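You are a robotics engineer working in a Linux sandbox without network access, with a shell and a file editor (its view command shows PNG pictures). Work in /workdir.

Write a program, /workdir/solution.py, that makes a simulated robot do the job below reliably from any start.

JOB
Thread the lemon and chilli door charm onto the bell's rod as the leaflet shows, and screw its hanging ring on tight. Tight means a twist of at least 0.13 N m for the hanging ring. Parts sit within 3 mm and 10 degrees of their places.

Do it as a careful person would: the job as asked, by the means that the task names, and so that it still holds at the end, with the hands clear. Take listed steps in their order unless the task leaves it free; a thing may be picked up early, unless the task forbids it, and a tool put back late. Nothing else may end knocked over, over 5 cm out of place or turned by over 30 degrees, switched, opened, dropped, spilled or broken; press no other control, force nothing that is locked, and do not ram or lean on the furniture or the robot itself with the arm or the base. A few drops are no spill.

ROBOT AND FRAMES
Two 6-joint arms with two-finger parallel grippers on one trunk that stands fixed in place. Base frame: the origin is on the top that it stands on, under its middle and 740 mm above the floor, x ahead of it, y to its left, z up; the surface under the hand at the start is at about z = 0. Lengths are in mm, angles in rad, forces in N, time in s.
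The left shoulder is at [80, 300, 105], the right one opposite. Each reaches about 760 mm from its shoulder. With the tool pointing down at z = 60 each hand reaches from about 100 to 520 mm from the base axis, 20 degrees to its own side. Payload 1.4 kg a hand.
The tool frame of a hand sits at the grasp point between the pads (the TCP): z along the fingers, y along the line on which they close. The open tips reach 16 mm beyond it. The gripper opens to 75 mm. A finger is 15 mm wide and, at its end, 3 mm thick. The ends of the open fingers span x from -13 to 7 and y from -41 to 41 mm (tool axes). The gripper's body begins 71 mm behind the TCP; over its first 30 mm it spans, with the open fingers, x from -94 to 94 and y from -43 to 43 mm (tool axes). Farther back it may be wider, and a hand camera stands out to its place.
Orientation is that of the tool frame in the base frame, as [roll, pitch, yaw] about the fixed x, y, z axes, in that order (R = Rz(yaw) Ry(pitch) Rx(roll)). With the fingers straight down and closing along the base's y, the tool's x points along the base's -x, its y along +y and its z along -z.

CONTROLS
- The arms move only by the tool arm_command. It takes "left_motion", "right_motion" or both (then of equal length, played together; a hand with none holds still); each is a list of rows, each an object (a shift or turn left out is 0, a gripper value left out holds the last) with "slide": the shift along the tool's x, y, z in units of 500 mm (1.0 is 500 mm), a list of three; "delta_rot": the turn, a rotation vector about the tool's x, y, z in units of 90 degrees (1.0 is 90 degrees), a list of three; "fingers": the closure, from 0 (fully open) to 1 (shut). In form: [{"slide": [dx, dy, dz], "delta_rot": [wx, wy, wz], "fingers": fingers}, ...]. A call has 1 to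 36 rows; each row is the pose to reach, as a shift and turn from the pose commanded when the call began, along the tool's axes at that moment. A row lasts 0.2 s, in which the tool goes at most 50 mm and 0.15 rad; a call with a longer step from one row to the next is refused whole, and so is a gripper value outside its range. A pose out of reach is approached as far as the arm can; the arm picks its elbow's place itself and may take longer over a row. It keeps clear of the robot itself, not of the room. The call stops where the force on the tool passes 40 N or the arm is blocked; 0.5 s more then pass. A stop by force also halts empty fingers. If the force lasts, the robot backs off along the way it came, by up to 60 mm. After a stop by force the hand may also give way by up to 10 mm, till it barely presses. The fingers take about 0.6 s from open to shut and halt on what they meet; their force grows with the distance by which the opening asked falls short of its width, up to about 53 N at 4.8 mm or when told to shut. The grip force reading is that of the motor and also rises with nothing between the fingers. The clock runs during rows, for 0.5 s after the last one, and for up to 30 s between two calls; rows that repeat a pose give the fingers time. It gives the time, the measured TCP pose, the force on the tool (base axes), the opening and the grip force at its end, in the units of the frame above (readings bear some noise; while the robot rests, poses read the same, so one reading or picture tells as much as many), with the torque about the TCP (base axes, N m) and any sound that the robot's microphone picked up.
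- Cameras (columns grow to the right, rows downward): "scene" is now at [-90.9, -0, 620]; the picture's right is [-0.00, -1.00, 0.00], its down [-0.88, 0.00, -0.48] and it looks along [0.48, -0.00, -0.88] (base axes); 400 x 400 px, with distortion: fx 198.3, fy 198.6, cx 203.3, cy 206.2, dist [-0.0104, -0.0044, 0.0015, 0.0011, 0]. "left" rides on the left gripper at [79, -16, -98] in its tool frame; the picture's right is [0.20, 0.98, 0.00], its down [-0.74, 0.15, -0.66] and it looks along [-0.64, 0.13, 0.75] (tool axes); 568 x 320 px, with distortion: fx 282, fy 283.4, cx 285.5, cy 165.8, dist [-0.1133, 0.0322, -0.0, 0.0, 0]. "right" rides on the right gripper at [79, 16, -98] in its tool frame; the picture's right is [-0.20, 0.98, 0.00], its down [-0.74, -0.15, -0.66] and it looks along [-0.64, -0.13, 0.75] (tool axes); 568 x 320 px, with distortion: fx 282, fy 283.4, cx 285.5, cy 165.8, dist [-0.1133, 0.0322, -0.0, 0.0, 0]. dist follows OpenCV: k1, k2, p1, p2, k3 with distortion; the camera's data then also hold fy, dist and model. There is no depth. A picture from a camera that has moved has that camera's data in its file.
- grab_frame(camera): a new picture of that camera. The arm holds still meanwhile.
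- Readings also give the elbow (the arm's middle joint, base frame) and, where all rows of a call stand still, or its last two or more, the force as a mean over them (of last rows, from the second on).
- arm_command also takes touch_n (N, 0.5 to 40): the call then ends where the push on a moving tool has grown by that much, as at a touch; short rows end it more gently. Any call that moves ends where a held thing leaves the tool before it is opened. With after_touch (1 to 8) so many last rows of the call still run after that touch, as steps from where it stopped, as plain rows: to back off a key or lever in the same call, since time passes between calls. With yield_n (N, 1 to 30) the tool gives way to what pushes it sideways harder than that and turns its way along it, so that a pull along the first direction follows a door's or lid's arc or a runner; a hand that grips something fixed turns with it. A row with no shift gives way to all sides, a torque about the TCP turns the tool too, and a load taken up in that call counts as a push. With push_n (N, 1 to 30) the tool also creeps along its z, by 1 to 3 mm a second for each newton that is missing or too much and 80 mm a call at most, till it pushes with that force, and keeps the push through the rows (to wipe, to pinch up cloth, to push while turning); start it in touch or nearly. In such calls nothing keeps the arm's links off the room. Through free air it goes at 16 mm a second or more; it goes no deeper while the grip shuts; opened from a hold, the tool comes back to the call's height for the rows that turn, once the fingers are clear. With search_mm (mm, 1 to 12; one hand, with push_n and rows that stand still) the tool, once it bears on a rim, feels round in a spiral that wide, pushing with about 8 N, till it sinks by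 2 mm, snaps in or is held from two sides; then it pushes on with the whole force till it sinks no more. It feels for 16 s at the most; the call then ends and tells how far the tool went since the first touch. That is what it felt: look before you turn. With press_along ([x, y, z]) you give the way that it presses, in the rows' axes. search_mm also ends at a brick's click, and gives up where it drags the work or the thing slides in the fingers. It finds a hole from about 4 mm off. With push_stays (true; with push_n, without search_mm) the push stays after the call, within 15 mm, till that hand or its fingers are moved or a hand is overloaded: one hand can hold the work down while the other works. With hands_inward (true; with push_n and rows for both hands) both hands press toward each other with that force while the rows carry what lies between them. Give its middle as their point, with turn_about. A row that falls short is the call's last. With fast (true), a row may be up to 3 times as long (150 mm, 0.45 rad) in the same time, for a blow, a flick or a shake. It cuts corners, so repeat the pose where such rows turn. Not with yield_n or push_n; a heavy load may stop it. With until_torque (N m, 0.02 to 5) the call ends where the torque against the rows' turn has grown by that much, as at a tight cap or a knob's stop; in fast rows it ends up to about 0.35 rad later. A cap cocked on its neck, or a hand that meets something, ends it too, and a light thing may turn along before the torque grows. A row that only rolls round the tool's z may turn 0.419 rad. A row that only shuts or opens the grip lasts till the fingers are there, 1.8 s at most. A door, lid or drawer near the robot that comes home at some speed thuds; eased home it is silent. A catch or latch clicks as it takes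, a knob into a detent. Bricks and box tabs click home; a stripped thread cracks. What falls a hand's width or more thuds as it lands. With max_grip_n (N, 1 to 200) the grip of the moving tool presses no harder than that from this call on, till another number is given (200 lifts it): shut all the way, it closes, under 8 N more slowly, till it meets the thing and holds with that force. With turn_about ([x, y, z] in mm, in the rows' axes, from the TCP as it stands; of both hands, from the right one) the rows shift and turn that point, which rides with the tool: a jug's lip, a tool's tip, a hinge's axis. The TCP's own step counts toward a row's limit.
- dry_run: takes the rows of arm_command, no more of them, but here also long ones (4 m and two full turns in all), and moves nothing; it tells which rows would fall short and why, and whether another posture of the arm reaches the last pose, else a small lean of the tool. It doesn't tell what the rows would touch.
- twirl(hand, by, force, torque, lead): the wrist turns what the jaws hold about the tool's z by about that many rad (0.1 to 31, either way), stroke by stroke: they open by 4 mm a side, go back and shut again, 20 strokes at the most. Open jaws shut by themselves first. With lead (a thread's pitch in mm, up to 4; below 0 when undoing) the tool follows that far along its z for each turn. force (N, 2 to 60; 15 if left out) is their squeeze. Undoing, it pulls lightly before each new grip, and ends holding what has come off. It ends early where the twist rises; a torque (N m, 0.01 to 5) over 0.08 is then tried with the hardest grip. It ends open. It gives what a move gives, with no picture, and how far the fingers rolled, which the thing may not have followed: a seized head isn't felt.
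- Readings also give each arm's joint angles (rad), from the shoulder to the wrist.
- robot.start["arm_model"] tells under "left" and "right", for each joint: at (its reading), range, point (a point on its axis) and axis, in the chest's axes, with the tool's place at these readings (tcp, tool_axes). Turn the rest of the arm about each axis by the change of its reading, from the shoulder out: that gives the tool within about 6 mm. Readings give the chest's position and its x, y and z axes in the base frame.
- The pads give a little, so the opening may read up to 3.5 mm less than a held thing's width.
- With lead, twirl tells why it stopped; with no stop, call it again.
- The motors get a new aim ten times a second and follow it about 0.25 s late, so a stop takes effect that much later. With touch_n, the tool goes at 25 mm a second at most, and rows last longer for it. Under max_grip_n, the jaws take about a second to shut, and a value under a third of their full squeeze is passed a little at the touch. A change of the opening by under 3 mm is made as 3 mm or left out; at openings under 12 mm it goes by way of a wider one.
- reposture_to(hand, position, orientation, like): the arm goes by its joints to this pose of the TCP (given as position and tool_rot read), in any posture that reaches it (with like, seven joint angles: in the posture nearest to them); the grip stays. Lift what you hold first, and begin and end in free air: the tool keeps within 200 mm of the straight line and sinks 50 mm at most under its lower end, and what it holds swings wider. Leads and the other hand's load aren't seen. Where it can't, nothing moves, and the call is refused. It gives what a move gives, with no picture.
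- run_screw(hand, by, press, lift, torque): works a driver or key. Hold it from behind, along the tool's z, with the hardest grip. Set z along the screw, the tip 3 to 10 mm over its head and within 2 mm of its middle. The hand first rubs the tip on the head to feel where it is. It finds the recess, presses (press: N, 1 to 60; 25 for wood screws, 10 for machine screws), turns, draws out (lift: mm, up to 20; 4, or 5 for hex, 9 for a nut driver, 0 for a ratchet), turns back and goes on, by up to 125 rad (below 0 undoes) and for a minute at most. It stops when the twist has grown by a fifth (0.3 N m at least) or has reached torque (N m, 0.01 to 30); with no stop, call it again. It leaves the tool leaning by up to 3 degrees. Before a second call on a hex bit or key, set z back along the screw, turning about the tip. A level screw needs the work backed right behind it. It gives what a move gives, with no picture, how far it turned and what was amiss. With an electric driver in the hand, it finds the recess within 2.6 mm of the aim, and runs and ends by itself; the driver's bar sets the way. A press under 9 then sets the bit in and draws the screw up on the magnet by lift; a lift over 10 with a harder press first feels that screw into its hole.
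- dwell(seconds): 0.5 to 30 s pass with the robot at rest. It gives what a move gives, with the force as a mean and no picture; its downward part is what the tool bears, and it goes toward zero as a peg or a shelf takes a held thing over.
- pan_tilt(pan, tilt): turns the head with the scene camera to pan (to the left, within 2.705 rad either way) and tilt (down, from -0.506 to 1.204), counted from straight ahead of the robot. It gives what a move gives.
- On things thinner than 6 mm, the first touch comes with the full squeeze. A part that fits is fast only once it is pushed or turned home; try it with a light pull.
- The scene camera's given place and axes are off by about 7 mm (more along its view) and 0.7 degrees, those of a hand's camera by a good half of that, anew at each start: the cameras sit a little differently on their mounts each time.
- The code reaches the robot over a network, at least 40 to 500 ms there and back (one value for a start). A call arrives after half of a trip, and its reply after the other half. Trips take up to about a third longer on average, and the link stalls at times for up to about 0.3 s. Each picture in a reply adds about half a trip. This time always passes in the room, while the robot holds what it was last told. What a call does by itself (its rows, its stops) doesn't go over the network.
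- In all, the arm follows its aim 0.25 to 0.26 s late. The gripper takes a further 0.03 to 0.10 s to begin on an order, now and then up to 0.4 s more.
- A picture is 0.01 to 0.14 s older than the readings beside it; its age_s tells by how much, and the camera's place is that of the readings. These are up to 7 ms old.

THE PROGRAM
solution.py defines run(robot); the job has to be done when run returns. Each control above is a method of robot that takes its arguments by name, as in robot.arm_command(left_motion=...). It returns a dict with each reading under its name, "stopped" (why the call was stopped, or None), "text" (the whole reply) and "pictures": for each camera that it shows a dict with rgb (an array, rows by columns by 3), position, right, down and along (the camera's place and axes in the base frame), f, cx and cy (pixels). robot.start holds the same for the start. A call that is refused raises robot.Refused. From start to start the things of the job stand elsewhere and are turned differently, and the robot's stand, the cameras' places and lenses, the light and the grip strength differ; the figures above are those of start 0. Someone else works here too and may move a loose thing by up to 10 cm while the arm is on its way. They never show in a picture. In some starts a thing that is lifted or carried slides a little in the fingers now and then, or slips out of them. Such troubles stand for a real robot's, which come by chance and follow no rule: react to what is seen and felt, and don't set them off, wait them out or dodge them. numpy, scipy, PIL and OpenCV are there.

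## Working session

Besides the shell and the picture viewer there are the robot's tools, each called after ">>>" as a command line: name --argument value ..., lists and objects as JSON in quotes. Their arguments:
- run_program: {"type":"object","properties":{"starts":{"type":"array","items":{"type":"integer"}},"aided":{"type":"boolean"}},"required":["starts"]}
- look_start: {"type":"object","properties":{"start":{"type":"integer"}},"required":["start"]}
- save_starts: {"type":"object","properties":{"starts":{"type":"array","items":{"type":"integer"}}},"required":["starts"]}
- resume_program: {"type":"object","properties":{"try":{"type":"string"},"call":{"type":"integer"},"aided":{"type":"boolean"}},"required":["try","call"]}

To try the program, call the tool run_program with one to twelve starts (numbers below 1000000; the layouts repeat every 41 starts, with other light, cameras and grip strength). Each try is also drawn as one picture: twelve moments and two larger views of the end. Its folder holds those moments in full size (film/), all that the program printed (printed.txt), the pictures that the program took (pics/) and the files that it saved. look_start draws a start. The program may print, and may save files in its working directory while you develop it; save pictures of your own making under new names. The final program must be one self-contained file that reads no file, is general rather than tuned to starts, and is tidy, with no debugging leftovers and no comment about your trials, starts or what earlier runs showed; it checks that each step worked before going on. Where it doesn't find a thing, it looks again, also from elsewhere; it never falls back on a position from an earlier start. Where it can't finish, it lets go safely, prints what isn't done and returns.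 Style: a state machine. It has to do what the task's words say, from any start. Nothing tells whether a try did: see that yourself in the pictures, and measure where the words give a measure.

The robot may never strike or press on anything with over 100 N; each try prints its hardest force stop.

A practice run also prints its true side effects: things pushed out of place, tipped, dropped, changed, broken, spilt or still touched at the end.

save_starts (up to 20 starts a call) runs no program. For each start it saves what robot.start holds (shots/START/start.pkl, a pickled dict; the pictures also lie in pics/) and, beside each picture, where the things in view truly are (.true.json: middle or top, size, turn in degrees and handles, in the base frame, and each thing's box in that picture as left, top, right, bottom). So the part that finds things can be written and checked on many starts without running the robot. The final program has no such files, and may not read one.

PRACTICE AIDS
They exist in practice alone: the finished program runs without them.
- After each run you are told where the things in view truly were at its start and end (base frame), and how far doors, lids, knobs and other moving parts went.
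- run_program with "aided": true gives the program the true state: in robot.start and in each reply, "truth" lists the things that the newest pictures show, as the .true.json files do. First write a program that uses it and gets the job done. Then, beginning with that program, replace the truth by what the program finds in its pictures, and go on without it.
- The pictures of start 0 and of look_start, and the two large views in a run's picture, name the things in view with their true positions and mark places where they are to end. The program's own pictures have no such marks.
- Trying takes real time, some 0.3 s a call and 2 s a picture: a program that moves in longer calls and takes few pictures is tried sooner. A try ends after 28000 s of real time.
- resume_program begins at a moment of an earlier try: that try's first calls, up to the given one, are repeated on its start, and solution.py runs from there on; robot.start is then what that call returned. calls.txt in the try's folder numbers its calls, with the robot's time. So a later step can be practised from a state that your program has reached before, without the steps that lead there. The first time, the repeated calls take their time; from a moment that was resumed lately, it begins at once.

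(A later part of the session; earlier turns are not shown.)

```bash
cd /workdir; for s in 42 60 79; do echo == $s; grep -v '^   sight' runs/028_start$s/printed.txt | cut -c1-190 | awk '/run_down|ring [0-9]/{f=1} !f{print}' ; done
```

```text
== 42
    8 #4 survey [8s cpu 2] 
  105 #34 calibrate [97s cpu 7] [285.87  90.42   0.  ] [0.2 0.1 0.  0.8 0.5 1.5] [-0.1  0.2 -0.1  3.3 -0.6  0.2] board [272. 295.   0.] tray [ 328. -111.   -0.] leaf [604. 155.   0.]
  134 #41 find [29s cpu 3] coal  [337. 341.  19.] err [-2.7  1.9  1.2] tilt 0/0 0.98 left az28 t35 r-0 w23+16
  141 #44 pick FAILED 
PICK: the coal bead is not where it lay
  141 #44 recover [0s cpu 0] 
  162 #52 find [21s cpu 1] coal  [338. 341.  19.] err [-2.4  1.6  0.7] tilt 0/0 0.94 left az7 t35 r-0 w23+16
  180 #59 pick [18s cpu 0] w 21.4 coal  [304. 336.  79.] err [-3.9  1.2  0.7] tilt 1/0
  202 #69 line_up [22s cpu 1] az-45 t35 r-1 depth 100
  214 #73 thread [12s cpu 0] 
  224 #76 check [10s cpu 0] coal  [285.  92.  69.] err [-0.9  2.3  1.1] tilt 0/0 0.85 z 69.1 yaw 0.2 rod [286.0, 90.0, 114.0] y-90.0 t0
  240 #81 find [16s cpu 2] lemon [275. 306.  36.] err [-1.6  2.   0.9] tilt 0/0 0.95 left az-47 t30 r0 w45+16
  264 #90 pick [24s cpu 0] w 43.9 lemon [254. 327.  95.] err [-2.2  2.1  0.1] tilt 1/3
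  288 #103 line_up [24s cpu 1] az-45 t30 r1 depth 105
  302 #107 thread [13s cpu 0] 
  311 #110 check [10s cpu 0] lemon [285.  92. 102.] err [-0.7  1.1  0.7] tilt 0/0 0.90 z 101.7 yaw -2.4 rod [286.0, 90.0, 114.0] y-90.0 t0
  336 #118 find [24s cpu 2] green [ 171. -215.    7.] err [-2.3 -1.  -0.4] tilt 4/0 yaw 2 0.87 right az121 t29 r4 w17+10
  355 #125 pick FAILED 
PICK: the fingers did not close on the green chilli
  358 #126 recover [3s cpu 0] 
  370 #130 find [12s cpu 2] green [ 242. -108.    9.] err [ 0.2  0.3 -2.5] tilt 0/0 yaw 2 0.83 left az-82 t25 r-0 w17+16
  401 #140 pick [31s cpu 0] w 16.0 green [240. -88.  69.] err [ 0.7 -1.1  1.9] tilt 1/1 yaw 1
  422 #150 line_up [21s cpu 1] az-88 t22 r1 depth 90
  434 #154 thread [12s cpu 0] 
  446 #157 check [12s cpu 1] green [290.  88. 133.] err [0.5 0.9 0.2] tilt 0/0 yaw 2 0.85 z 133.2 yaw 0.5 rod [286.0, 90.0, 114.0] y-90.0 t0
  464 #162 find [18s cpu 4] red c [ 325. -110.    9.] err [-2.6 -1.3 -2.2] tilt 0/0 yaw 2 0.87 right az96 t0 r0 w17+16
  491 #171 pick [27s cpu 0] w 16.3 red c [ 326. -108.   69.] err [-1.2  1.1 -1.7] tilt 1/0 yaw 1
  491 #171 line_up [0s cpu 0] 
  508 #177 lay_down [17s cpu 0] 
  520 #182 find [12s cpu 1] red c [ 346. -284.    5.] err [-1.4 -1.8 -2. ] tilt 0/0 yaw 2 0.89 right az-70 t30 r-0 w17+16
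  541 #190 pick [21s cpu 0] w 16.0 red c [ 335. -259.   67.] err [-1.1 -0.6 -1.4] tilt 1/1 yaw 2
  565 #201 line_up [24s cpu 1] az81 t30 r1 depth 76
  576 #205 thread [10s cpu 0] 
  587 #208 check [11s cpu 1] red c [285.  94. 148.] err [ 0.3 -0.9  1.2] tilt 0/0 yaw 1 0.81 z 148.2 yaw 170.1 rod [286.0, 90.0, 114.0] y-90.0 t0
  600 #212 find [14s cpu 2] green [ 107. -162.    7.] err [-1.1 -0.1  0.4] tilt 0/0 yaw 2 0.88 right az121 t40 r0 w17+16
  610 #216 pick FAILED 
PICK: the right hand was stopped on its way down
  612 #217 recover [2s cpu 0] 
  624 #221 find [12s cpu 1] green [ 108. -161.    8.] err [0.2 1.  0.7] tilt 6/0 yaw 2 0.83 left az-59 t20 r-6 w17+10
  657 #231 pick [33s cpu 0] w 16.0 green [ 105. -156.   68.] err [-0.6 -1.   1.6] tilt 17/16 yaw 0
  679 #241 line_up [22s cpu 1] az-74 t20 r-0 depth 62
  689 #245 thread [10s cpu 0] 
  702 #248 check [13s cpu 1] green [290.  89. 161.] err [ 1.2  1.8 -0.1] tilt 0/0 yaw 1 0.84 z 160.9 yaw 15.2 rod [286.0, 90.0, 114.0] y-90.0 t0
  728 #254 find [26s cpu 5] red c [ 369. -109.    8.] err [-2.3  0.  -2.6] tilt 0/0 yaw 2 0.84 right az87 t0 r0 w17+16
  750 #262 pick [22s cpu 0] w 16.3 red c [ 369. -108.   70.] err [-1.7  0.8 -1.3] tilt 1/0 yaw 2
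  750 #262 line_up [0s cpu 0] 
  766 #268 lay_down [17s cpu 0] 
  780 #272 find [13s cpu 3] red c [137. -43.   8.] err [-2.3 -1.1  0.8] tilt 0/0 yaw 2 0.85 left az16 t30 r0 w17+16
  810 #281 pick FAILED 
PICK: the left arm was stopped: stopped in row 7 (left hand): the held thing left the tool; the commanded pose is now the measured one
  812 #282 recover [2s cpu 0] 
  840 #290 find [28s cpu 3] red c [140. -44.   7.] err [-1.4  0.6 -0. ] tilt 0/0 yaw 2 0.83 left az22 t30 r0 w17+16
  873 #300 pick FAILED 
PICK: the left arm was stopped: stopped in row 9 (left hand): the held thing left the tool; the commanded pose is now the measured one
  874 #301 recover [1s cpu 0] 
  903 #310 find [29s cpu 2] red c [137. -47.   7.] err [-1.9 -0.8 -0.4] tilt 0/0 yaw 2 0.88 left az26 t25 r0 w17+16
  934 #320 pick [31s cpu 0] w 16.0 red c [127. -51.  66.] err [-0.5  0.1  1.7] tilt 15/14 yaw 2
  959 #331 line_up [25s cpu 1] az-87 t25 r-2 depth 48
  967 #335 thread [8s cpu 0] 
  985 #340 check [18s cpu 1] red c [285.  95. 175.] err [0.9 0.7 0.2] tilt 0/0 yaw 1 0.81 z 175.2 yaw -174.9 rod [286.0, 90.0, 114.0] y-90.0 t0
 1008 #346 find [23s cpu 5] green [ 408. -111.    9.] err [-1.6 -0.4 -2.1] tilt 0/0 yaw 2 0.80 right az96 t0 r0 w17+16
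 1030 #354 pick [22s cpu 0] w 16.3 green [ 409. -111.   70.] err [-1.2  0.3 -1.9] tilt 2/0 yaw 1
 1030 #354 line_up [0s cpu 0] 
 1053 #361 lay_down [23s cpu 0] 
 1063 #365 find [10s cpu 1] green [ 381. -286.    5.] err [-1.7 -1.7 -1.8] tilt 0/0 yaw 2 0.87 right az75 t30 r0 w17+16
 1084 #373 pick [21s cpu 0] w 16.0 green [ 375. -311.   64.] err [-0.7 -0.9 -3.1] tilt 2/1 yaw 2
 1114 #387 line_up [30s cpu 2] az80 t31 r-0 depth 34
 1121 #391 thread [7s cpu 0] 
 1132 #394 check [11s cpu 1] green [290.  86. 189.] err [ 2.1 -1.   0.4] tilt 1/0 yaw 0 0.72 z 189.3 yaw -9.0 rod [286.0, 90.0, 114.0] y-90.0 t0
 1158 #400 find [26s cpu 5] hangi [249. 212.  17.] err [-2.7  1.1  0.9] tilt 100/100 yaw -0 0.89 left az-2 t-5 r-0 w30+16
 1176 #407 pick [18s cpu 0] w 28.6 hangi [253. 212.  76.] err [-2.1  1.9 -0.3] tilt 103/101 yaw 180
 1204 #421 line_up [28s cpu 1] az-60 t96 r4 depth 17
 1210 #425 thread [6s cpu 0] 
 1223 #428 check [13s cpu 0] hangi [288.  90. 220.] err [ 1.9 -0.  -0.8] tilt 0/0 yaw -179 0.99 z 205.6 yaw -59.5 rod [286.0, 90.0, 114.0] y-90.0 t0
== 60
    7 #4 survey [7s cpu 2] 
   93 #34 calibrate [86s cpu 6] [236.56  39.21   0.  ] [ 0.2 -0.  -0.1  0.9  1.9 -1.6] [ 0.   0.2 -0.  -0.8  0.5 -0.9] board [242. 250.   0.] tray [ 280. -161.    0.] leaf [551. 109.   0.]
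  118 #41 find [25s cpu 2] coal  [264. 180.  20.] err [-1.3  0.9  1.8] tilt 0/0 0.97 left az8 t35 r0 w23+16
  133 #48 pick [14s cpu 0] w 20.8 coal  [230. 177.  80.] err [-3.4 -1.4  1.8] tilt 1/0
  150 #57 line_up [17s cpu 1] az-59 t36 r1 depth 100
  161 #61 thread [11s cpu 0] 
  170 #64 check [9s cpu 0] coal  [237.  41.  69.] err [1.4 1.  1.3] tilt 0/0 0.77 z 69.3 yaw 1.3 rod [236.0, 40.0, 114.0] y-90.0 t0
  185 #69 find [15s cpu 3] lemon [309. 271.  37.] err [-1.   1.   1.7] tilt 0/0 0.95 left az-53 t30 r-0 w45+16
  207 #78 pick [22s cpu 0] w 42.8 lemon [292. 293.  94.] err [-1.3  2.5  0.5] tilt 1/1
  224 #88 line_up [17s cpu 1] az-60 t30 r0 depth 105
  236 #92 thread [12s cpu 0] 
  245 #95 check [10s cpu 0] lemon [237.  41. 103.] err [0.2 1.1 1.7] tilt 0/0 0.94 z 102.7 yaw -0.8 rod [236.0, 40.0, 114.0] y-90.0 t0
  270 #104 find [24s cpu 3] green [ 190. -161.   10.] err [-1.8 -3.3 -0.7] tilt 6/0 yaw 2 0.91 right az98 t29 r6 w17+10
  288 #112 pick [19s cpu 0] w 16.6 green [ 199. -185.   71.] err [-0.6 -1.6 -1. ] tilt 6/1 yaw 2
  308 #122 line_up [20s cpu 2] az90 t30 r1 depth 90
  318 #126 thread [10s cpu 0] 
  330 #129 check [12s cpu 1] green [242.  36. 132.] err [ 3.6  0.2 -0.8] tilt 1/0 yaw 1 0.87 z 132.1 yaw -0.8 rod [236.0, 40.0, 114.0] y-90.0 t0
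  342 #133 find [12s cpu 3] red c [ 277. -161.   10.] err [-1.  -2.4 -1.2] tilt 0/0 yaw 3 0.90 right az97 t0 r-0 w17+16
  360 #141 pick [18s cpu 0] w 16.4 red c [ 277. -159.   71.] err [-0.6 -0.1 -0.3] tilt 2/1 yaw 1
  360 #141 line_up [0s cpu 0] 
  372 #146 lay_down [12s cpu 0] 
  384 #150 find [12s cpu 2] red c [ 262. -325.    5.] err [-1.1 -3.  -1.6] tilt 0/0 yaw 2 0.90 right az-74 t25 r0 w17+16
  403 #158 pick [19s cpu 0] w 16.2 red c [ 252. -302.   67.] err [-2.1 -0.5 -0.7] tilt 1/1 yaw 2
  425 #169 line_up [23s cpu 1] az81 t26 r1 depth 76
  435 #173 thread [9s cpu 0] 
  448 #177 check [14s cpu 1] red c [237.  42. 147.] err [ 1.7 -2.3  0.4] tilt 0/0 yaw 2 0.78 z 147.4 yaw 170.8 rod [236.0, 40.0, 114.0] y-90.0 t0
  461 #181 find [12s cpu 4] green [ 231. -164.   11.] err [-0.3 -2.5  0.2] tilt 7/0 yaw 2 0.86 right az-92 t-13 r-7 w17+16
  484 #189 pick [23s cpu 0] w 16.6 green [ 233. -171.   74.] err [-1.1 -0.1  1.8] tilt 9/2 yaw 1
  484 #189 line_up [0s cpu 0] 
  506 #196 lay_down [21s cpu 0] 
  517 #201 find [12s cpu 1] green [101. -44.   8.] err [-0.6 -0.6  1.4] tilt 0/0 yaw 2 0.88 left az-90 t25 r0 w17+16
  549 #211 pick [32s cpu 1] w 16.0 green [102. -21.  68.] err [ 1.5 -0.3  5.6] tilt 1/1 yaw 2
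  567 #221 line_up [18s cpu 1] az-74 t25 r0 depth 62
  575 #225 thread [8s cpu 0] 
  587 #228 check [12s cpu 0] green [242.  37. 162.] err [2.7 0.4 1.3] tilt 0/0 yaw 1 0.83 z 162.3 yaw 15.1 rod [236.0, 40.0, 114.0] y-90.0 t0
  604 #233 find [17s cpu 4] red c [ 316. -161.    9.] err [-4.6 -2.4 -2. ] tilt 0/0 yaw 3 0.87 right az-92 t-15 r0 w17+16
  626 #241 pick [21s cpu 0] w 16.2 red c [ 316. -171.   70.] err [-1.7 -1.3 -1.5] tilt 2/1 yaw 2
  626 #241 line_up [0s cpu 0] 
  647 #248 lay_down [22s cpu 1] 
  657 #252 find [10s cpu 1] red c [102. -34.   8.] err [0.1 1.4 1.4] tilt 0/0 yaw 2 0.88 left az-120 t25 r-0 w17+16
  689 #263 pick [32s cpu 1] w 16.2 red c [113. -18.  68.] err [ 1.4 -1.2  4.7] tilt 0/1 yaw 2
  709 #273 line_up [20s cpu 1] az-86 t24 r-2 depth 48
  716 #277 thread [7s cpu 0] 
  727 #280 check [11s cpu 0] red c [236.  43. 176.] err [2.1 0.3 1.4] tilt 0/0 yaw 1 0.84 z 176.4 yaw -174.6 rod [236.0, 40.0, 114.0] y-90.0 t0
  744 #285 find [18s cpu 1] green [ 358. -164.    9.] err [-2.4 -2.8 -2.1] tilt 0/0 yaw 2 0.89 right az-84 t25 r0 w17+16
  768 #294 pick [24s cpu 0] w 16.2 green [ 356. -148.   70.] err [-1.3 -0.4 -1.6] tilt 15/15 yaw 3
  793 #305 line_up [25s cpu 1] az82 t25 r0 depth 34
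  799 #309 thread [6s cpu 0] 
  811 #312 check [12s cpu 1] green [241.  34. 191.] err [ 4.  -2.6  2. ] tilt 1/0 yaw 0 0.80 z 191.0 yaw -7.7 rod [236.0, 40.0, 114.0] y-90.0 t0
  832 #318 find [21s cpu 4] hangi [226. 297.  17.] err [-3.6  1.3  0.8] tilt 100/100 yaw -1 0.82 left az-2 t-5 r-0 w30+16
  852 #326 pick [20s cpu 0] w 28.3 hangi [232. 298.  76.] err [-1.9  1.2 -0.5] tilt 102/100 yaw 177
  878 #340 line_up [26s cpu 1] az-58 t95 r4 depth 17
  884 #344 thread [5s cpu 0] 
  894 #347 check [11s cpu 0] hangi [240.  39. 222.] err [ 4.4 -1.3  0.8] tilt 1/0 yaw -179 0.99 z 207.2 yaw -60.4 rod [236.0, 40.0, 114.0] y-90.0 t0
== 79
    8 #4 survey [8s cpu 2] 
  118 #37 calibrate [110s cpu 8] [286.85  40.61   0.  ] [-0.2 -0.1 -0.2 -1.4 -0.7  2.1] [ 0.7 -0.2  0.1  3.   2.6 -2. ] board [276. 253.   0.] tray [ 324. -161.   -0.] leaf [611. -46.   0.]
  151 #45 find [33s cpu 3] coal  [377. 186.  11.] err [ 0.2  1.3 -0.4] tilt 52/52 0.89 left az9 t13 r-0 w23+16
  171 #52 pick [20s cpu 0] w 22.0 coal  [364. 185.  71.] err [-1.5  0.2  0.5] tilt 51/52
  196 #65 line_up [25s cpu 1] az-45 t63 r-1 depth 156
  214 #70 thread [18s cpu 0] 
  225 #73 check [11s cpu 0] coal  [287.  42.  69.] err [-0.3  2.3  0.6] tilt 0/0 0.86 z 68.6 yaw -0.9 rod [286.0, 40.0, 114.0] y-90.0 t0
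  241 #78 find [17s cpu 2] lemon [281. 198.  35.] err [-0.1  0.6  0. ] tilt 0/0 0.98 left az9 t30 r0 w45+16
  259 #85 pick [18s cpu 0] w 43.1 lemon [251. 194.  93.] err [-1.6  0.3  0.4] tilt 1/1
  280 #95 line_up [21s cpu 0] az-45 t30 r0 depth 105
  294 #99 thread [14s cpu 0] 
  303 #102 check [9s cpu 0] lemon [287.  42. 101.] err [ 0.8  0.8 -0.1] tilt 0/0 0.84 z 100.9 yaw -1.1 rod [286.0, 40.0, 114.0] y-90.0 t0
  331 #111 find [28s cpu 5] green [ 239. -159.   10.] err [-2.8 -1.4 -0.7] tilt 6/0 yaw 2 0.92 right az98 t29 r6 w17+10
  354 #119 pick [22s cpu 0] w 16.2 green [ 248. -183.   70.] err [-0.8 -0.7 -1.8] tilt 6/1 yaw 2
  366 #123 line_up FAILED 
LINE_UP: the left arm was stopped: left hand out of reach, approached as far as the arm can
  366 #124 recover [0s cpu 0] 
  373 #128 line_up FAILED 
LINE_UP: the left arm was stopped: left hand out of reach, approached as far as the arm can
  373 #129 recover [0s cpu 0] 
  389 #138 line_up [16s cpu 1] az90 t30 r-2 depth 90
  401 #142 thread [12s cpu 0] 
  413 #145 check [12s cpu 1] green [291.  36. 133.] err [3.3 0.4 0.1] tilt 0/0 yaw 1 0.85 z 133.0 yaw -1.0 rod [286.0, 40.0, 114.0] y-90.0 t0
  430 #150 find [17s cpu 4] red c [ 368. -159.    8.] err [-3.4 -0.1 -2.8] tilt 0/0 yaw 2 0.90 right az87 t-0 r0 w17+16
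  450 #158 pick [21s cpu 0] w 16.3 red c [ 369. -158.   72.] err [-1.9  0.5 -2.4] tilt 2/0 yaw 1
  450 #158 line_up [0s cpu 0] 
  468 #164 lay_down [18s cpu 0] 
  478 #168 find [10s cpu 1] red c [ 382. -324.    5.] err [-2.  -1.3 -1.6] tilt 0/0 yaw 2 0.89 right az-74 t25 r0 w17+16
  496 #175 pick [18s cpu 0] w 15.8 red c [ 373. -302.   64.] err [-2.   2.1 -1.9] tilt 1/2 yaw 1
  522 #186 line_up [26s cpu 1] az80 t27 r1 depth 76
  533 #190 thread [11s cpu 0] 
  546 #193 check [13s cpu 1] red c [286.  43. 148.] err [ 1.1 -2.   0.9] tilt 0/0 yaw 2 0.82 z 147.9 yaw 170.9 rod [286.0, 40.0, 114.0] y-90.0 t0
  561 #197 find [15s cpu 5] green [ 278. -161.   11.] err [-2.9 -0.5 -0.4] tilt 0/0 yaw 2 0.91 right az88 t0 r0 w17+16
  580 #204 pick [19s cpu 0] w 16.2 green [ 281. -161.   70.] err [-0.3  0.2 -1.2] tilt 0/0 yaw 1
  580 #204 line_up [0s cpu 0] 
  595 #209 lay_down [15s cpu 0] 
  609 #214 find [14s cpu 2] green [144. -38.   8.] err [-0.7  1.   1.4] tilt 0/0 yaw 2 0.89 left az17 t25 r0 w17+16
  646 #225 pick [37s cpu 1] w 16.0 green [131. -43.  65.] err [-1.4 -0.8  3.3] tilt 18/15 yaw 2
  669 #235 line_up [23s cpu 1] az-74 t26 r1 depth 62
  679 #239 thread [10s cpu 0] 
  691 #242 check [12s cpu 1] green [290.  40. 161.] err [1.2 1.5 0.4] tilt 0/0 yaw 0 0.82 z 161.4 yaw 14.2 rod [286.0, 40.0, 114.0] y-90.0 t0
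  718 #249 find [26s cpu 3] red c [ 325. -158.    7.] err [-3.3  1.1 -3.7] tilt 0/0 yaw 2 0.84 right az-84 t-10 r0 w17+16
  748 #258 pick [30s cpu 0] w 16.1 red c [ 323. -165.   68.] err [-1.8  0.1 -2.7] tilt 2/0 yaw 2
  748 #258 line_up [0s cpu 0] 
  767 #264 lay_down [19s cpu 0] 
  778 #268 find [12s cpu 2] red c [141. -75.   7.] err [-0.2  0.8  0.2] tilt 0/0 yaw 2 0.88 left az-119 t30 r0 w17+16
  816 #279 pick [38s cpu 1] w 16.1 red c [155. -55.  67.] err [ 1.5 -0.6  2. ] tilt 0/1 yaw 2
  838 #289 line_up [22s cpu 1] az-86 t30 r-2 depth 48
  846 #293 thread [9s cpu 0] 
  859 #296 check [13s cpu 1] red c [285.  45. 176.] err [0.9 2.  0.5] tilt 0/0 yaw 1 0.84 z 175.6 yaw -174.1 rod [286.0, 40.0, 114.0] y-90.0 t0
  878 #301 find [19s cpu 3] green [ 405. -162.    8.] err [-4.8 -1.4 -2.6] tilt 6/0 yaw 2 0.89 right az-84 t-1 r5 w17+16
  899 #309 pick [22s cpu 0] w 16.2 green [ 402. -161.   68.] err [-1.7  1.6 -2.2] tilt 4/1 yaw 2
  899 #309 line_up [0s cpu 0] 
  921 #316 lay_down [22s cpu 0] 
  930 #320 find [10s cpu 1] green [ 419. -324.    4.] err [-1.7 -0.9 -2.7] tilt 0/0 yaw 2 0.89 right az34 t25 r0 w17+16
  952 #328 pick [21s cpu 0] w 15.8 green [ 397. -336.   65.] err [-5.3 -1.9 -1.6] tilt 7/4 yaw 0
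  985 #345 line_up [33s cpu 1] az82 t29 r-0 depth 34
  992 #349 thread [8s cpu 0] 
 1004 #352 check [11s cpu 0] green [290.  35. 191.] err [ 1.5 -0.6  2. ] tilt 0/0 yaw 1 0.85 z 191.0 yaw -8.5 rod [286.0, 40.0, 114.0] y-90.0 t0
 1028 #357 find [24s cpu 8] hangi [220. 175.  14.] err [-1.1 -0.2 -2.2] tilt 100/100 yaw 0 0.89 left az48 t-0 r-0 w30+16
 1055 #366 pick [27s cpu 0] w 28.4 hangi [218. 175.  75.] err [-0.5  0.5  0.2] tilt 101/100 yaw 180
 1085 #380 line_up [30s cpu 1] az-61 t103 r2 depth 17
 1092 #384 thread [7s cpu 0] 
 1104 #387 check [12s cpu 0] hangi [288.  41. 220.] err [ 1.9  1.  -1.3] tilt 0/0 yaw -1 0.96 z 205.1 yaw 118.0 rod [286.0, 40.0, 114.0] y-90.0 t0
```

```bash
cd /workdir; for s in 42 60; do echo == $s; grep -v '^   sight' runs/028_start$s/printed.txt | cut -c1-150 | awk '/run_down|   ring [0-9]/{f=1} f{print}' | tail -62 ; done
```

```text
== 42
   stroke [-3.14] twist -0.07
   ring 196.1 gap 2.2 yaw -87 az -25 xy [288.2  90.7] chilli 149 turn -17 | 196.0 -87.0 0 [148, -17, 173, -31, 159] 161.0
   ring 195.5 gap 1.4 yaw -86 az -44 xy [287.9  90.2] chilli 152 turn 3 | 196.0 -87.0 0 [148, -17, 173, -31, 159] 161.0
   stroke [3.14] twist -0.16
   ring 196.2 gap 1.3 yaw 6 az -44 xy [286.8  90.7] chilli 156 turn 4 | 196.0 2.0 0 [153, -12, 178, -26, 164] 165.0
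   stroke [3.14] twist -0.12
   ring 196.1 gap 1.5 yaw 92 az -42 xy [287.2  90.1] chilli 157 turn 1 | 196.0 91.0 0 [154, -11, 178, -26, 164] 165.0
   stroke [3.14] twist -0.11
   ring 196.1 gap 1.4 yaw -177 az -49 xy [287.5  90.7] chilli 157 turn 0 | 196.0 -178.0 0 [154, -11, 179, -25, 165] 166.0
   stroke [3.14] twist -0.09
 2056 #771 run_down FAILED 
RUN_DOWN: the ring bound before it was down
 2058 #772 recover [2s cpu 0] 
   ring 197.0 gap 2.3 yaw -85 az 0 xy [287.9  90.6] chilli 157 turn -1 | 197.0 -85.0 0 [155, -10, 180, -25, 165] 167.0
   stroke [-3.14] twist 0.05
   ring 196.6 gap 1.7 yaw -177 az 0 xy [287.9  91. ] chilli 156 turn -1 | 196.0 -178.0 0 [154, -11, 179, -25, 165] 166.0
   stroke [-3.14] twist 0.06
   ring 196.5 gap 0.7 yaw 92 az 0 xy [287.8  90.8] chilli 154 turn -2 | 196.0 92.0 0 [153, -12, 178, -26, 164] 165.0
   stroke [-3.14] twist 0.07
   ring 196.4 gap 0.6 yaw 3 az 0 xy [288.1  91.2] chilli 153 turn -1 | 196.0 3.0 0 [152, -13, 177, -27, 163] 165.0
   stroke [-3.14] twist 0.1
   ring 196.0 gap 2.3 yaw -87 az -25 xy [288.9  91. ] chilli 138 turn -15 | 196.0 -87.0 0 [137, -28, 162, -42, 148] 150.0
   ring 195.3 gap 1.2 yaw -87 az -44 xy [288.   89.8] chilli 140 turn 2 | 196.0 -87.0 0 [137, -28, 162, -42, 148] 150.0
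   stroke [3.14] twist -0.13
   ring 195.7 gap 1.9 yaw 5 az -45 xy [288.5  91. ] chilli 141 turn 1 | 196.0 2.0 0 [139, -26, 164, -40, 150] 152.0
   stroke [3.14] twist -0.03
   ring 195.8 gap 1.8 yaw 92 az -42 xy [288.5  90.1] chilli 142 turn 1 | 196.0 91.0 0 [140, -25, 165, -39, 151] 152.0
   stroke [3.14] twist -0.07
   ring 196.1 gap 2.0 yaw -175 az -48 xy [288.2  90.6] chilli 144 turn 2 | 196.0 -178.0 0 [140, -25, 165, -39, 151] 152.0
   stroke [3.14] twist -0.06
 2261 #851 run_down FAILED 
RUN_DOWN: the ring bound before it was down
 2263 #852 recover [2s cpu 0] 
   ring 196.7 gap 2.9 yaw -85 az -25 xy [288.7  91. ] chilli 143 turn -1 | 197.0 -85.0 0 [141, -24, 165, -39, 151] 153.0
   stroke [-3.14] twist 0.03
   ring 196.4 gap 0.4 yaw -177 az 45 xy [287.6  91.9] chilli 142 turn 0 | 196.0 -177.0 0 [140, -25, 165, -39, 151] 152.0
   stroke [-3.14] twist 0.09
   ring 196.4 gap 0.3 yaw 91 az 46 xy [287.2  91.8] chilli 142 turn -1 | 196.0 92.0 0 [140, -25, 165, -39, 150] 152.0
   stroke [-3.14] twist 0.04
   ring 196.4 gap 0.1 yaw 1 az 43 xy [287.6  91.7] chilli 141 turn -1 | 196.0 1.0 0 [139, -26, 164, -40, 150] 151.0
   stroke [-3.14] twist 0.14
   ring 196.1 gap 0.1 yaw -88 az 46 xy [287.5  91.9] chilli 138 turn -2 | 196.0 -87.0 0 [136, -29, 161, -43, 147] 149.0
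   stroke [-3.14] twist 0.14
   ring 195.8 gap 0.4 yaw -178 az 43 xy [287.6  91.9] chilli 76 turn -62 | 196.0 -178.0 0 [75, -90, 100, -104, 86] 88.0
 2376 #898 run_down [113s cpu 6] 
   ring 195.9 gap 0.4 yaw -178 az 45 xy [287.4  92.4] chilli 76 turn 0 | 196.0 -178.0 0 [75, -90, 100, -104, 86] 88.0
   stroke [ -1.4  12.  200. ] twist 0.37
   ring 195.7 gap 0.3 yaw 104 az -35 xy [287.7  90.3] chilli 48 turn -29 | 196.0 103.0 0 [46, -118, 72, -132, 58] 60.0
 2395 #907 tighten [19s cpu 1] 
   ring 195.8 gap 0.3 yaw 104 az -34 xy [287.4  90.2] chilli 47 turn 0 | 196.0 103.0 0 [46, -118, 72, -132, 58] 60.0
   stroke [-2.61  0.5 ] twist 0.14
   ring 195.4 gap 0.2 yaw 94 az -45 xy [288.7  90.2] chilli 38 turn -9 | 196.0 93.0 0 [36, -128, 62, -142, 48] 50.0
   ring 196.0 gap 0.3 yaw 93 az 47 xy [287.4  91.8] chilli 38 turn -1 | 196.0 93.0 0 [36, -128, 62, -142, 48] 50.0
   stroke [-2.45  0.5 ] twist 0.09
   ring 195.7 gap 0.3 yaw 6 az -45 xy [287.1  90.6] chilli -50 turn -88 | 196.0 5.0 0 [-52, 144, -26, 130, -40] -38.0
   ring 196.0 gap 0.7 yaw 6 az 0 xy [287.9  91.2] chilli -50 turn 0 | 196.0 5.0 0 [-52, 144, -26, 130, -40] -38.0
   stroke [-0.9  0.5] twist 0.13
   ring 196.1 gap 0.6 yaw -44 az -3 xy [287.8  90.6] chilli -100 turn -50 | 196.0 -45.0 0 [-102, 94, -76, 80, -90] -88.0
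 2452 #934 square_up [57s cpu 4] 
The charm is threaded and its ring is tight.
 2460 #936 clear [8s cpu 0] 
calls 936 t 2460.0 real 3003 cpu 103
== 60
SQUARE_UP: the stroke was stopped: stopped in row 7 (right hand): the held thing left the tool; the commanded pose is now the measured one
 1365 #567 recover [2s cpu 0] 
   ring 196.8 gap 0.8 yaw -176 az 0 xy [237.9  38. ] chilli 158 turn 17 | 196.0 -175.0 0 [153, -15, 174, -30, 160] 163.0
   stroke [-4.22  0.5 ] twist 0.02
   ring 196.9 gap 0.6 yaw 16 az 0 xy [237.   38.8] chilli 163 turn 4 | 196.0 -164.0 0 [164, -4, -175, -19, 170] 174.0
   ring 196.6 gap 0.4 yaw 21 az 0 xy [237.6  38.8] chilli 164 turn 1 | 196.0 -164.0 0 [164, -4, -175, -19, 170] 174.0
   stroke [-4.59  0.5 ] twist 0.1
   ring 197.0 gap 1.3 yaw -74 az -45 xy [238.5  37.1] chilli 83 turn -81 | 196.0 109.0 0 [77, -91, 99, -106, 84] 87.0
   ring 196.9 gap 1.5 yaw -70 az -25 xy [237.3  38.6] chilli 75 turn -8 | 196.0 109.0 0 [77, -91, 99, -106, 84] 87.0
   stroke [-3.2  0.5] twist 0.19
   ring 196.9 gap 0.2 yaw -159 az 0 xy [237.4  38.9] chilli -9 turn -84 | 196.0 21.0 0 [-11, -179, 10, 166, -4] -1.0
   ring 196.6 gap -0.1 yaw 161 az 49 xy [237.   37.4] chilli -10 turn -1 | 196.0 21.0 0 [-11, -179, 10, 166, -4] -1.0
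   stroke [-1.6  0.5] twist 0.28
   ring 196.6 gap -0.0 yaw 22 az 25 xy [237.5  38.2] chilli -8 turn 1 | 196.0 21.0 0 [-11, -179, 11, 166, -4] -1.0
   ring 196.4 gap -0.0 yaw 27 az 50 xy [237.3  37.2] chilli -8 turn 0 | 196.0 21.0 0 [-11, -179, 11, 166, -4] -1.0
   stroke [-1.61  0.5 ] twist 0.07
   ring 196.6 gap 0.7 yaw 16 az 0 xy [239.1  36.8] chilli -15 turn -7 | 196.0 17.0 0 [-15, 177, 6, 162, -8] -5.0
   ring 196.3 gap 0.5 yaw 19 az 45 xy [237.9  37.4] chilli -13 turn 2 | 196.0 17.0 0 [-15, 177, 6, 162, -8] -5.0
   stroke [-1.5  0.5] twist 0.03
   ring 196.7 gap 0.4 yaw -162 az 0 xy [237.5  38.4] chilli -13 turn 0 | 196.0 18.0 0 [-14, 178, 7, 163, -7] -4.0
   ring 196.6 gap 0.7 yaw 163 az 46 xy [236.9  37.1] chilli -11 turn 2 | 196.0 18.0 0 [-14, 178, 7, 163, -7] -4.0
   stroke [-1.53  0.5 ] twist 0.23
   ring 196.7 gap 0.6 yaw 18 az 0 xy [239.1  37.1] chilli -13 turn -2 | 196.0 18.0 0 [-14, 178, 7, 163, -7] -4.0
   ring 196.5 gap 0.2 yaw 19 az 46 xy [237.9  37.1] chilli -12 turn 2 | 196.0 18.0 0 [-14, 178, 7, 163, -7] -4.0
   stroke [-1.52  0.5 ] twist None
 1570 #661 square_up FAILED 
SQUARE_UP: the stroke was stopped: stopped in row 17 (right hand): the held thing left the tool; the commanded pose is now the measured one
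 1576 #662 recover [5s cpu 0] 
   ring 196.3 gap 0.1 yaw -22 az 48 xy [236.9  36.6] chilli 2 turn 14 | 196.0 31.0 0 [-2, -170, 20, 175, 5] 8.0
   stroke [-1.55  0.5 ] twist 0.14
   ring 196.7 gap 1.0 yaw -163 az 0 xy [239.3  36.9] chilli -16 turn -18 | 196.0 18.0 0 [-15, 177, 7, 162, -8] -5.0
   ring 196.1 gap 0.7 yaw -162 az 45 xy [237.5  36.4] chilli -12 turn 4 | 196.0 18.0 0 [-15, 177, 7, 162, -8] -5.0
   stroke [-1.48  0.5 ] twist 0.13
   ring 196.7 gap 1.0 yaw 22 az 0 xy [239.7  36.7] chilli -8 turn 4 | 196.0 23.0 0 [-10, -178, 12, 167, -3] 0.0
   ring 196.5 gap 0.7 yaw -13 az 50 xy [237.3  35.8] chilli -6 turn 2 | 196.0 23.0 0 [-10, -178, 12, 167, -3] 0.0
   stroke [-1.62  0.5 ] twist None
 1636 #691 square_up FAILED 
SQUARE_UP: the stroke was stopped: stopped in row 1 (right hand): the held thing left the tool; the commanded pose is now the measured one
 1638 #692 recover [2s cpu 0] 
   ring 196.8 gap 1.1 yaw -101 az -25 xy [239.   35.4] chilli -6 turn None | 196.0 77.0 0 [44, -124, 66, -139, 51] 54.0
 1659 #702 square_up FAILED 
SQUARE_UP: the ring and the top chilli don't show on the rod
 1662 #703 recover [3s cpu 0] 
   ring 196.6 gap 0.8 yaw -101 az -25 xy [238.9  35.8] chilli -6 turn None | 196.0 77.0 0 [44, -124, 66, -139, 51] 54.0
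 1684 #713 square_up FAILED 
SQUARE_UP: the ring and the top chilli don't show on the rod
 1687 #714 recover [3s cpu 0] 
   ring 196.6 gap 0.9 yaw -101 az -25 xy [238.9  35.5] chilli -6 turn None | 196.0 77.0 0 [44, -124, 66, -139, 51] 54.0
 1711 #724 square_up FAILED 
SQUARE_UP: the ring and the top chilli don't show on the rod
 1714 #725 recover [4s cpu 0] 
   ring 196.5 gap 0.8 yaw -101 az -25 xy [238.9  35.7] chilli -6 turn None | 196.0 77.0 0 [44, -124, 66, -139, 51] 54.0
 1736 #735 square_up FAILED 
SQUARE_UP: the ring and the top chilli don't show on the rod
 1740 #736 recover [3s cpu 0] 
   ring 196.5 gap 0.8 yaw -101 az -25 xy [239.3  35.7] chilli -6 turn None | 196.0 77.0 0 [44, -124, 66, -139, 51] 54.0
 1762 #746 square_up FAILED 
SQUARE_UP: the ring and the top chilli don't show on the rod
 1762 #746 give_up [0s cpu 0] 
Not done: the charm is turned askew
 1771 #748 clear [9s cpu 0] 
calls 748 t 1771.0 real 2134 cpu 125
```

```bash
cd /workdir; cat src/70_survey.py; cat dev/ed.py; sed -n 1,60p dev/d.py; cat dev/t10.py
```

```text
# ------------------------------------------------------------------------------ the big things

def locate(probes, guesses, spread, rng):
    """The pose near the guesses at which the probes score best, and that score.

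    A probe is a view, an image made from it, points on the thing and a weight for each.
    """
    def scores(poses):
        return sum(view.pick(image, view.pixels(mapped(poses, points))) @ weights
                   for view, image, points, weights in probes)

    score = np.concatenate([scores(part)
                            for part in np.array_split(guesses, len(guesses) // 1000 + 1)])
    for size in (1, 0.6, 0.35, 0.2):
        best = guesses[np.argsort(-score)[:12]]
        steps = rng.normal(0, size, (40, len(best), 6)) * spread
        guesses = np.concatenate([best, nudged(best, steps).reshape(-1, 4, 4)])
        score = scores(guesses)
    return guesses[np.argmax(score)], score.max()


def frame_points(half, z, count=9):
    """Points round a level rectangle."""
    corners = np.array([[1, 1], [-1, 1], [-1, -1], [1, -1]]) * half
    flat = np.linspace(corners, np.roll(corners, -1, axis=0), count, endpoint=False)
    return np.c_[flat.reshape(-1, 2), np.full(4 * count, z)]


def probe(view, image, points, weight, blur=1.0):
    smooth = cv2.GaussianBlur(image.astype(np.float32), (0, 0), blur)
    return view, smooth, points, np.full(len(points), weight / len(points))


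def slab_probes(view, half, top, blur=1.0):
    like = wood(view.image)
    return [probe(view, like, frame_points(half - 5, top), 1, blur),
            probe(view, like, frame_points(half + 6, top), -0.5, blur),
            probe(view, like, frame_points(half + 6, 0), -0.5, blur)]


def block_probes(view, blur=1.0):
    bell = np.vstack([hoop(32 * Z, Z, 12, 6), [[0, 0, 50]]])
    return slab_probes(view, BLOCK_HALF, BLOCK_TOP, blur) + [
        probe(view, brass(view.image), bell, 0.4)]


def tray_probes(view):
    _, blue, level = tints(view.image)
    dip = cv2.morphologyEx(level, cv2.MORPH_BLACKHAT, np.ones((5, 5)))
    step = cv2.morphologyEx(level, cv2.MORPH_GRADIENT, np.ones((3, 3)))
    rim = ramp(dip, 0.02, 0.2) + ramp(step, 0.05, 0.35)
    bluish = ramp(blue, -0.02, 0.08)
    inside, outside = frame_points(TRAY_HALF - 12, TRAY_FLOOR), frame_points(TRAY_HALF + 12, 0)
    return [probe(view, rim, frame_points(TRAY_HALF, 6, 12), 1, 0.7),
            probe(view, rim, outside, -0.5), probe(view, bluish, outside, -0.5),
            probe(view, bluish, inside, 0.5), probe(view, wood(view.image), inside, -2)]


def leaflet_probes(view, scale=0.3):
    """The scale is the picture's, in pixels per mm at the card."""
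    ink = np.array([[".+#".index(cell) for cell in row] for row in LEAFLET_PRINT], float)
    down, across = grid(*[(np.arange(n) + 0.5) / n for n in ink.shape])
    card = np.c_[across - 0.5, 0 * down, 1 - down] * [LEAFLET_SIZE[0], 0, LEAFLET_SIZE[1]]
    darkest = np.where(view.hidden, 0, view.image.min(axis=2))
    paper = cv2.morphologyEx(darkest, cv2.MORPH_CLOSE, np.ones((2 * int(28 * scale) + 1,) * 2))
    seen = np.where(view.hidden, 0, 1 - darkest / (paper + 0.02))
    seen = cv2.GaussianBlur(seen, (0, 0), 4.3 * scale)
    seen[[0, -1]] = seen[:, [0, -1]] = 0
    return [(view, seen, mapped(LEAFLET_CARD, card), (ink - ink.mean()).ravel() / ink.sum())]


def standing(xs, ys, yaws, frame=np.eye(4)):
    """Poses on the table for all combinations of places and turns in a frame."""
    x, y, yaw = grid(xs, ys, yaws)
    return frame @ pose(rot(Z, yaw), np.c_[x, y, 0 * x])


def find_furniture(view, room, rng):
    """Find block, leaflet, board and tray in the scene camera's picture."""
    def find(probes, guesses, least):
        T, score = locate(probes, guesses, np.array([8, 8, 0, 0, 0, 4 * DEG]), rng)
        return T if score > least else None

    def span(half, step):
        return np.arange(-half, half + 1, step)

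    ahead = pose(rot(Z, -90 * DEG), [290, 0, 0])
    guesses = standing(span(350, 14), span(200, 14), span(40, 10) * DEG, ahead)
    block = find(block_probes(view), guesses, 0.7)
    if block is None:
        raise Setback("the threading block is not in sight")
    options = [block @ pose(rot(Z, quarter * np.pi / 2)) for quarter in (-1, 0, 1)]
    guesses = [standing(span(220, 20), 300 + span(90, 15), span(12, 6) * DEG, T) for T in options]
    leaflet = find(leaflet_probes(view), np.concatenate(guesses), 0.06)
    if leaflet is None:
        raise Setback("the leaflet is not in sight")
    room.leaflet = leaflet
    room.block = room.rod = max(options, key=lambda T: T[:3, 1] @ leaflet[:3, 1])
    around = standing(span(340, 14), span(140, 14), span(24, 8) * DEG, room.block)
    around = around[norm(place(around) - place(room.block)) > 135]
    room.board = find(slab_probes(view, BOARD_HALF, BOARD_TOP), around, 0.35)
    room.tray = find(tray_probes(view), around, 0.4)


def refine_furniture(views, room, rng):
    """Fit board, tray and leaflet in pictures of the calibrated hand cameras."""
    def refined(shapes, T):
        if T is None:
            return None
        body = Body(shapes, T, (12, 12, 0.01, 1e-4, 1e-4, 4 * DEG))
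        fit([body], views, (14, 10, 7, 5, 3, 2))
        return body.pose if body.support > 0.25 else T

    room.board, room.tray = refined(BOARD, room.board), refined(TRAY, room.tray)
    middle = mapped(room.leaflet @ LEAFLET_CARD, 80 * Z)
    probes = [probe for view in views if view.shows(view.pixels(middle))
              for probe in leaflet_probes(view, view.scale(middle))]
    if probes:
        near = np.arange(-36, 37, 6)
        room.leaflet, _ = locate(probes, standing(near, near, near[::2] / 8 * DEG, room.leaflet),
                                 np.array([4, 4, 0, 0, 0, DEG]), rng)


# ------------------------------------------------------------------------------ calibration

# A fitted pose in the camera's frame; of the block from the posture q, or (q None) of the fingers.
Sighting = namedtuple("Sighting", "arm q view seen weight")


def sighting(arm, q, view, body, noise):
    covariance = np.linalg.inv(body.information + body.prior) + np.diag(np.repeat(noise, 3) ** 2)
    return Sighting(arm, q, view, inverse(view.pose) @ body.pose,
                    np.linalg.cholesky(np.linalg.inv(covariance)).T)


def sight_fingers(rig, arm):
    """Fit the open fingers in their own camera's picture; None if they don't stand out."""
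    view = rig.look(arm).pin()
    view.pose = arm.lens
    view.hidden[:] = 0
    view.hidden[235:] = 1
    shapes = [Shape(black, finger_pieces(arm.width))]
    bodies = [Body(shapes, pose(p=shift), (5, 0.6 * DEG))
              for shift in np.vstack([0 * Z, 4 * np.eye(3), -4 * np.eye(3)])]
    for body in bodies:
        fit([body], [view], (16, 12, 8, 5, 3, 2, 2))
    body = max(bodies, key=lambda body: body.support)
    return sighting(arm, None, view, body, (0.4, 0.3 * DEG)) if body.support > 0.7 else None


def sight_block(rig, arm):
    """Fit block and rod in a hand camera's picture; None if they are not where expected."""
    view, block = rig.look(arm).pin(), rig.room.block
    size = rig.rng.uniform(0, 1, (1500, 1))
    errors = about(place(view.pose), rot(rig.rng.normal(0, 5 * DEG, (1500, 3)) * size))
    guesses = shifted(errors @ block, rig.rng.normal(0, 8, (1500, 3)) * size)
    guess, _ = locate(block_probes(view, 2.5), guesses, np.repeat([5, 1.5 * DEG], 3), rig.rng)
    body = Body(BLOCK, guess, (15, 5 * DEG))
    fit([body], [view], (12, 9, 6, 4, 3))
    body.shapes = BLOCK + rod_shapes(75)
    fit([body], [view], (12, 8, 5, 3, 2, 2))
    if body.support < 0.6:
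        return None
    return sighting(arm, arm.q, view, body, (0.5, 0.12 * DEG))


def calibrate(room, sightings):
    """Set the arms' calibrations and the block's pose so that they explain the sightings."""
    first = room.block

    def misfits(x):
        block = nudged(first, np.array([x[0], x[1], 0, 0, 0, x[2] / 100]))
        room.block = room.rod = block
        out = []
        for arm, values in zip(room.arms, x[3:].reshape(2, -1)):
            arm.set_calibration(values * arm.SPREAD)
            own = [s for s in sightings if s.arm is arm and s.q is not None]
            if own:
                seen = arm.tool(np.array([s.q for s in own])) @ arm.lens @ [s.seen for s in own]
                out += list(turned(np.array([s.weight for s in own]), step_between(block, seen)))
            out += [s.weight @ step_between(np.eye(4), arm.lens @ s.seen)
                    for s in sightings if s.arm is arm and s.q is None]
        return np.array(out)

    def residuals(x):
        errors = misfits(x)
        soft = (1 + (norm(errors) / 5) ** 2) ** -0.25
        return np.r_[(errors * soft[:, None]).ravel(), x[:3] / 20, x[3:]]

    guess = np.concatenate([np.zeros(3)] + [arm.calibration / arm.SPREAD for arm in room.arms])
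    return norm(misfits(least_squares(residuals, guess, method="lm", ftol=1e-4).x))


def block_viewpoint(rig, arm, earlier):
    """A posture that shows block and rod whole and differs most from the earlier postures."""
    block = rig.room.block
    q = rig.viewpoints(arm, mapped(block, 70 * Z), (250, 360), (-15, 45), (-2, 16), 22, 3000)
    points = mapped(block, np.vstack([BLOCK[0].corners[:8], ROD_TOP * Z]))
    seen = mapped(inverse(arm.tool(q) @ arm.lens), points)
    across, down = np.abs(seen[..., 0] / seen[..., 2]), seen[..., 1] / seen[..., 2]
    whole = np.all((across < 0.85) & (np.abs(down) < 0.52), axis=1)
    whole &= np.all(down[:, :8] < 0, axis=1)
    q = q[whole]
    if not earlier:
        return rig.first_free(arm, q, -norm(q - np.median(q, axis=0)))
    return rig.first_free(arm, q, norm(q[:, None] - np.array(earlier)).min(axis=1))
def sub(f,a,b,n=1):
    f='/workdir/src/'+f; s=open(f).read(); assert s.count(a)>=1,(f,a); assert n!=1 or s.count(a)==1,(f,a,s.count(a)); open(f,'w').write(s.replace(a,b))
def cut(f,a,b,new):
    """replace from marker a up to (not including) marker b (None = end)"""
    f='/workdir/src/'+f; s=open(f).read(); assert s.count(a)==1,(f,a,s.count(a)); i=s.index(a); j=len(s) if b is None else s.index(b,i+1); open(f,'w').write(s[:i]+new+s[j:])
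from S import *
import S,pickle,time,json,glob
from lib import show,load,th,ths
np.set_printoptions(precision=2,suppress=True,linewidth=170)
def start(k): return pickle.load(open(f'/workdir/shots/{k}/start.pkl','rb'))
def truth(k):
    T={}
    for f in glob.glob(f'/workdir/shots/{k}/pics/*.true.json'):
        for t in json.load(open(f))['things']: T[(t['name'],tuple(t['centre']))]=t
    return {'truth':list(T.values())}
def draw(view,items,at=None,r=None,px=400,cam=None,gam=.8):
    """items: (shapes,T); crop round a world point"""
    old=view.pose
    if cam is not None: view.pose=cam
    im=(255*np.clip(view.image*.6,0,1)**gam).astype(np.uint8)
    im[view.hidden>0]=im[view.hidden>0]*[1,.8,1]
    if at is None: o=np.zeros(2);k=px/400*1.0; im=cv2.resize(im,None,fx=k,fy=k,interpolation=cv2.INTER_CUBIC)
    else:
        c=view.pixels(np.array(at,float)); rr=r*view.scale(np.array(at,float)); k=px/(2*rr); o=c-rr
        im=cv2.warpAffine(im,np.array([[k,0,(.5-o[0])*k-.5],[0,k,(.5-o[1])*k-.5]]),(px,px),flags=cv2.INTER_CUBIC)
    for shapes,T in items:
        for sh in shapes:
            p,u,n=view.outline(sh,T)
            if not len(p): continue
            m,c=view.edges(u,n,sh.colour,2)
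            for a,cc,mm in zip((u-o+.5)*k-.5,c,m): cv2.circle(im,tuple(int(v) for v in np.rint(a*4)),3,(0,255,255) if cc>.25 and abs(mm)<1.2 else (255,0,255),-1,cv2.LINE_AA,2)
    view.pose=old
    return im
def fitshape(make,x0,sd,sets,iters=(6,5,4,3,3,2,2,2),say=True):
    """make(x)->shapes; sets: list of (body,views). joint fit of the shape by numeric differences"""
    x0=np.array(x0,float); x=x0.copy(); sd=np.broadcast_to(sd,x.shape)*1.
    for reach in iters:
        shapes=make(x); D=[[ (b.corners-a.corners)/1e-3 for a,b in zip(shapes,make(x+1e-3*e))] for e in np.eye(len(x))]
        H=np.diag(sd**-2); g=-(x-x0)/sd**2; res=[]
        for body,views in sets:
            body.shapes=shapes; cams=fit([body],views,(reach,reach)); n=len(x)+6+6*len(views)
            A=np.zeros((n,n));b=np.zeros(n); pr=np.r_[np.zeros(len(x)),body.spread**-2,np.concatenate([v.spread**-2 for v in views])]
            aw=np.r_[np.zeros(len(x)),step_between(body.guess,body.pose),np.concatenate([step_between(v.pose,c) for v,c in zip(views,cams)])]
            for k,(v,c) in enumerate(zip(views,cams)):
                old=v.pose; v.pose=c
                for si,sh in enumerate(shapes):
                    p,u,nn=v.outline(sh,body.pose)
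                    if not len(p): continue
                    m,cl=v.edges(u,nn,sh.colour,reach); pull=v.pull(p,nn); C=mapped(body.pose,sh.corners); fl=v.flat(C)
                    hs=[pc[cv2.convexHull((fl[pc]*v.focal).astype(np.float32),returnPoints=False)[:,0]] for pc in sh.pieces]
                    a=np.concatenate(hs);bb=np.concatenate([np.roll(h,-1) for h in hs]); e=C[bb]-C[a]
                    t=np.clip(dot(p[:,None]-C[a],e)/(dot(e,e)+1e-12),0,1); j=norm(C[a]+t[...,None]*e-p[:,None]).argmin(1); t=t[np.arange(len(p)),j][:,None]
                    r=np.zeros((len(p),n))
                    for i in range(len(x)): r[:,i]=dot((D[i][si][a[j]]*(1-t)+D[i][si][bb[j]]*t)@axes(body.pose).T,pull)
                    r[:,len(x):len(x)+6]=np.c_[pull,np.cross(p-place(body.pose),pull)]; r[:,len(x)+6+6*k:len(x)+12+6*k]=-np.c_[pull,np.cross(p-place(c),pull)]
                    w=cl/(1+(m/(.5*reach))**2)**2; A+=(r.T*w)@r; b+=r.T@(w*m); res+=list(m[cl>.3])
                v.pose=old
            A+=np.diag(pr); b-=pr*aw; m=len(x); K=np.linalg.solve(A[m:,m:],np.c_[A[m:,:m],b[m:]])
            H+=A[:m,:m]-A[:m,m:]@K[:,:m]; g+=b[:m]-A[:m,m:]@K[:,m]
        x+=np.linalg.solve(H,g)
    if say: print('x',x,'\nsd',np.sqrt(np.diag(np.linalg.inv(H))),'medres',np.median(np.abs(res)).round(2),'support',np.mean([b.support for b,_ in sets]).round(2))
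    return x
def shots(run):
    """[(camera, picture, readings)] of a recorded run"""
    L=load(run); r=L['start']; out=[]
from d import *
import sys
for k in map(int,sys.argv[1:]):
    rig=truth_room(k); room=rig.room; print('layout',k,place(room.rod),flush=True)
    for step in STEPS:
        kind=step.kind; c=[p for p in room.loose if p.kind is kind]; on=Part(kind,room.on_rod(step.seat,step.yaw or 0))
        if not c: room.threaded.append(on); print('  missing',kind.name); continue
        t=time.time(); P=Planner(room,step); t1=time.time()-t; part,(m,r)=max(((p,P.pick_for_rod(p)) for p in c),key=lambda x:x[1][0]); s=f'  {kind.name[:5]} '
        s+='/'.join(str(int(np.isfinite(m).sum())) for m in P.onward.values())
        if r is None:
            for part in c:
                m,r=P.pick_for_table(part)
                if r: break
            if r is None: s+=' NO TABLE PLAN'
            else:
                m,d=P.set_down(r.arm,part,inverse(r.frame)@r.way[-1],r.width,P.rest_places(part)); s+=f' via {r.arm.name} {azt(r.way[-1])} w{r.width:.0f} -> {place(d.frame).round()} {azt(d.way[-1])} m{m:.1f};'
                part.pose=d.frame; m,r=P.pick_for_rod(part)
        if r is None: s+=' NO PLAN'
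        else:
            g=inverse(r.frame)@r.way[-1]; d=P.descent(r.arm,g,r.width)
            s+=f' {r.arm.name} {azt(r.way[-1])} w{r.width:.0f}+{r.opening-r.width:.0f} m{m:.1f} -> '+(f'{azt(d.top@g)} fall {d.top[2,3]-d.depth-step.seat:.0f} m{d.merit:.1f}' if d.top is not None else 'LOST')
        print(s,f'[{t1:.1f} {time.time()-t:.1f}s]',flush=True); room.loose.remove(part); room.threaded.append(on)
```

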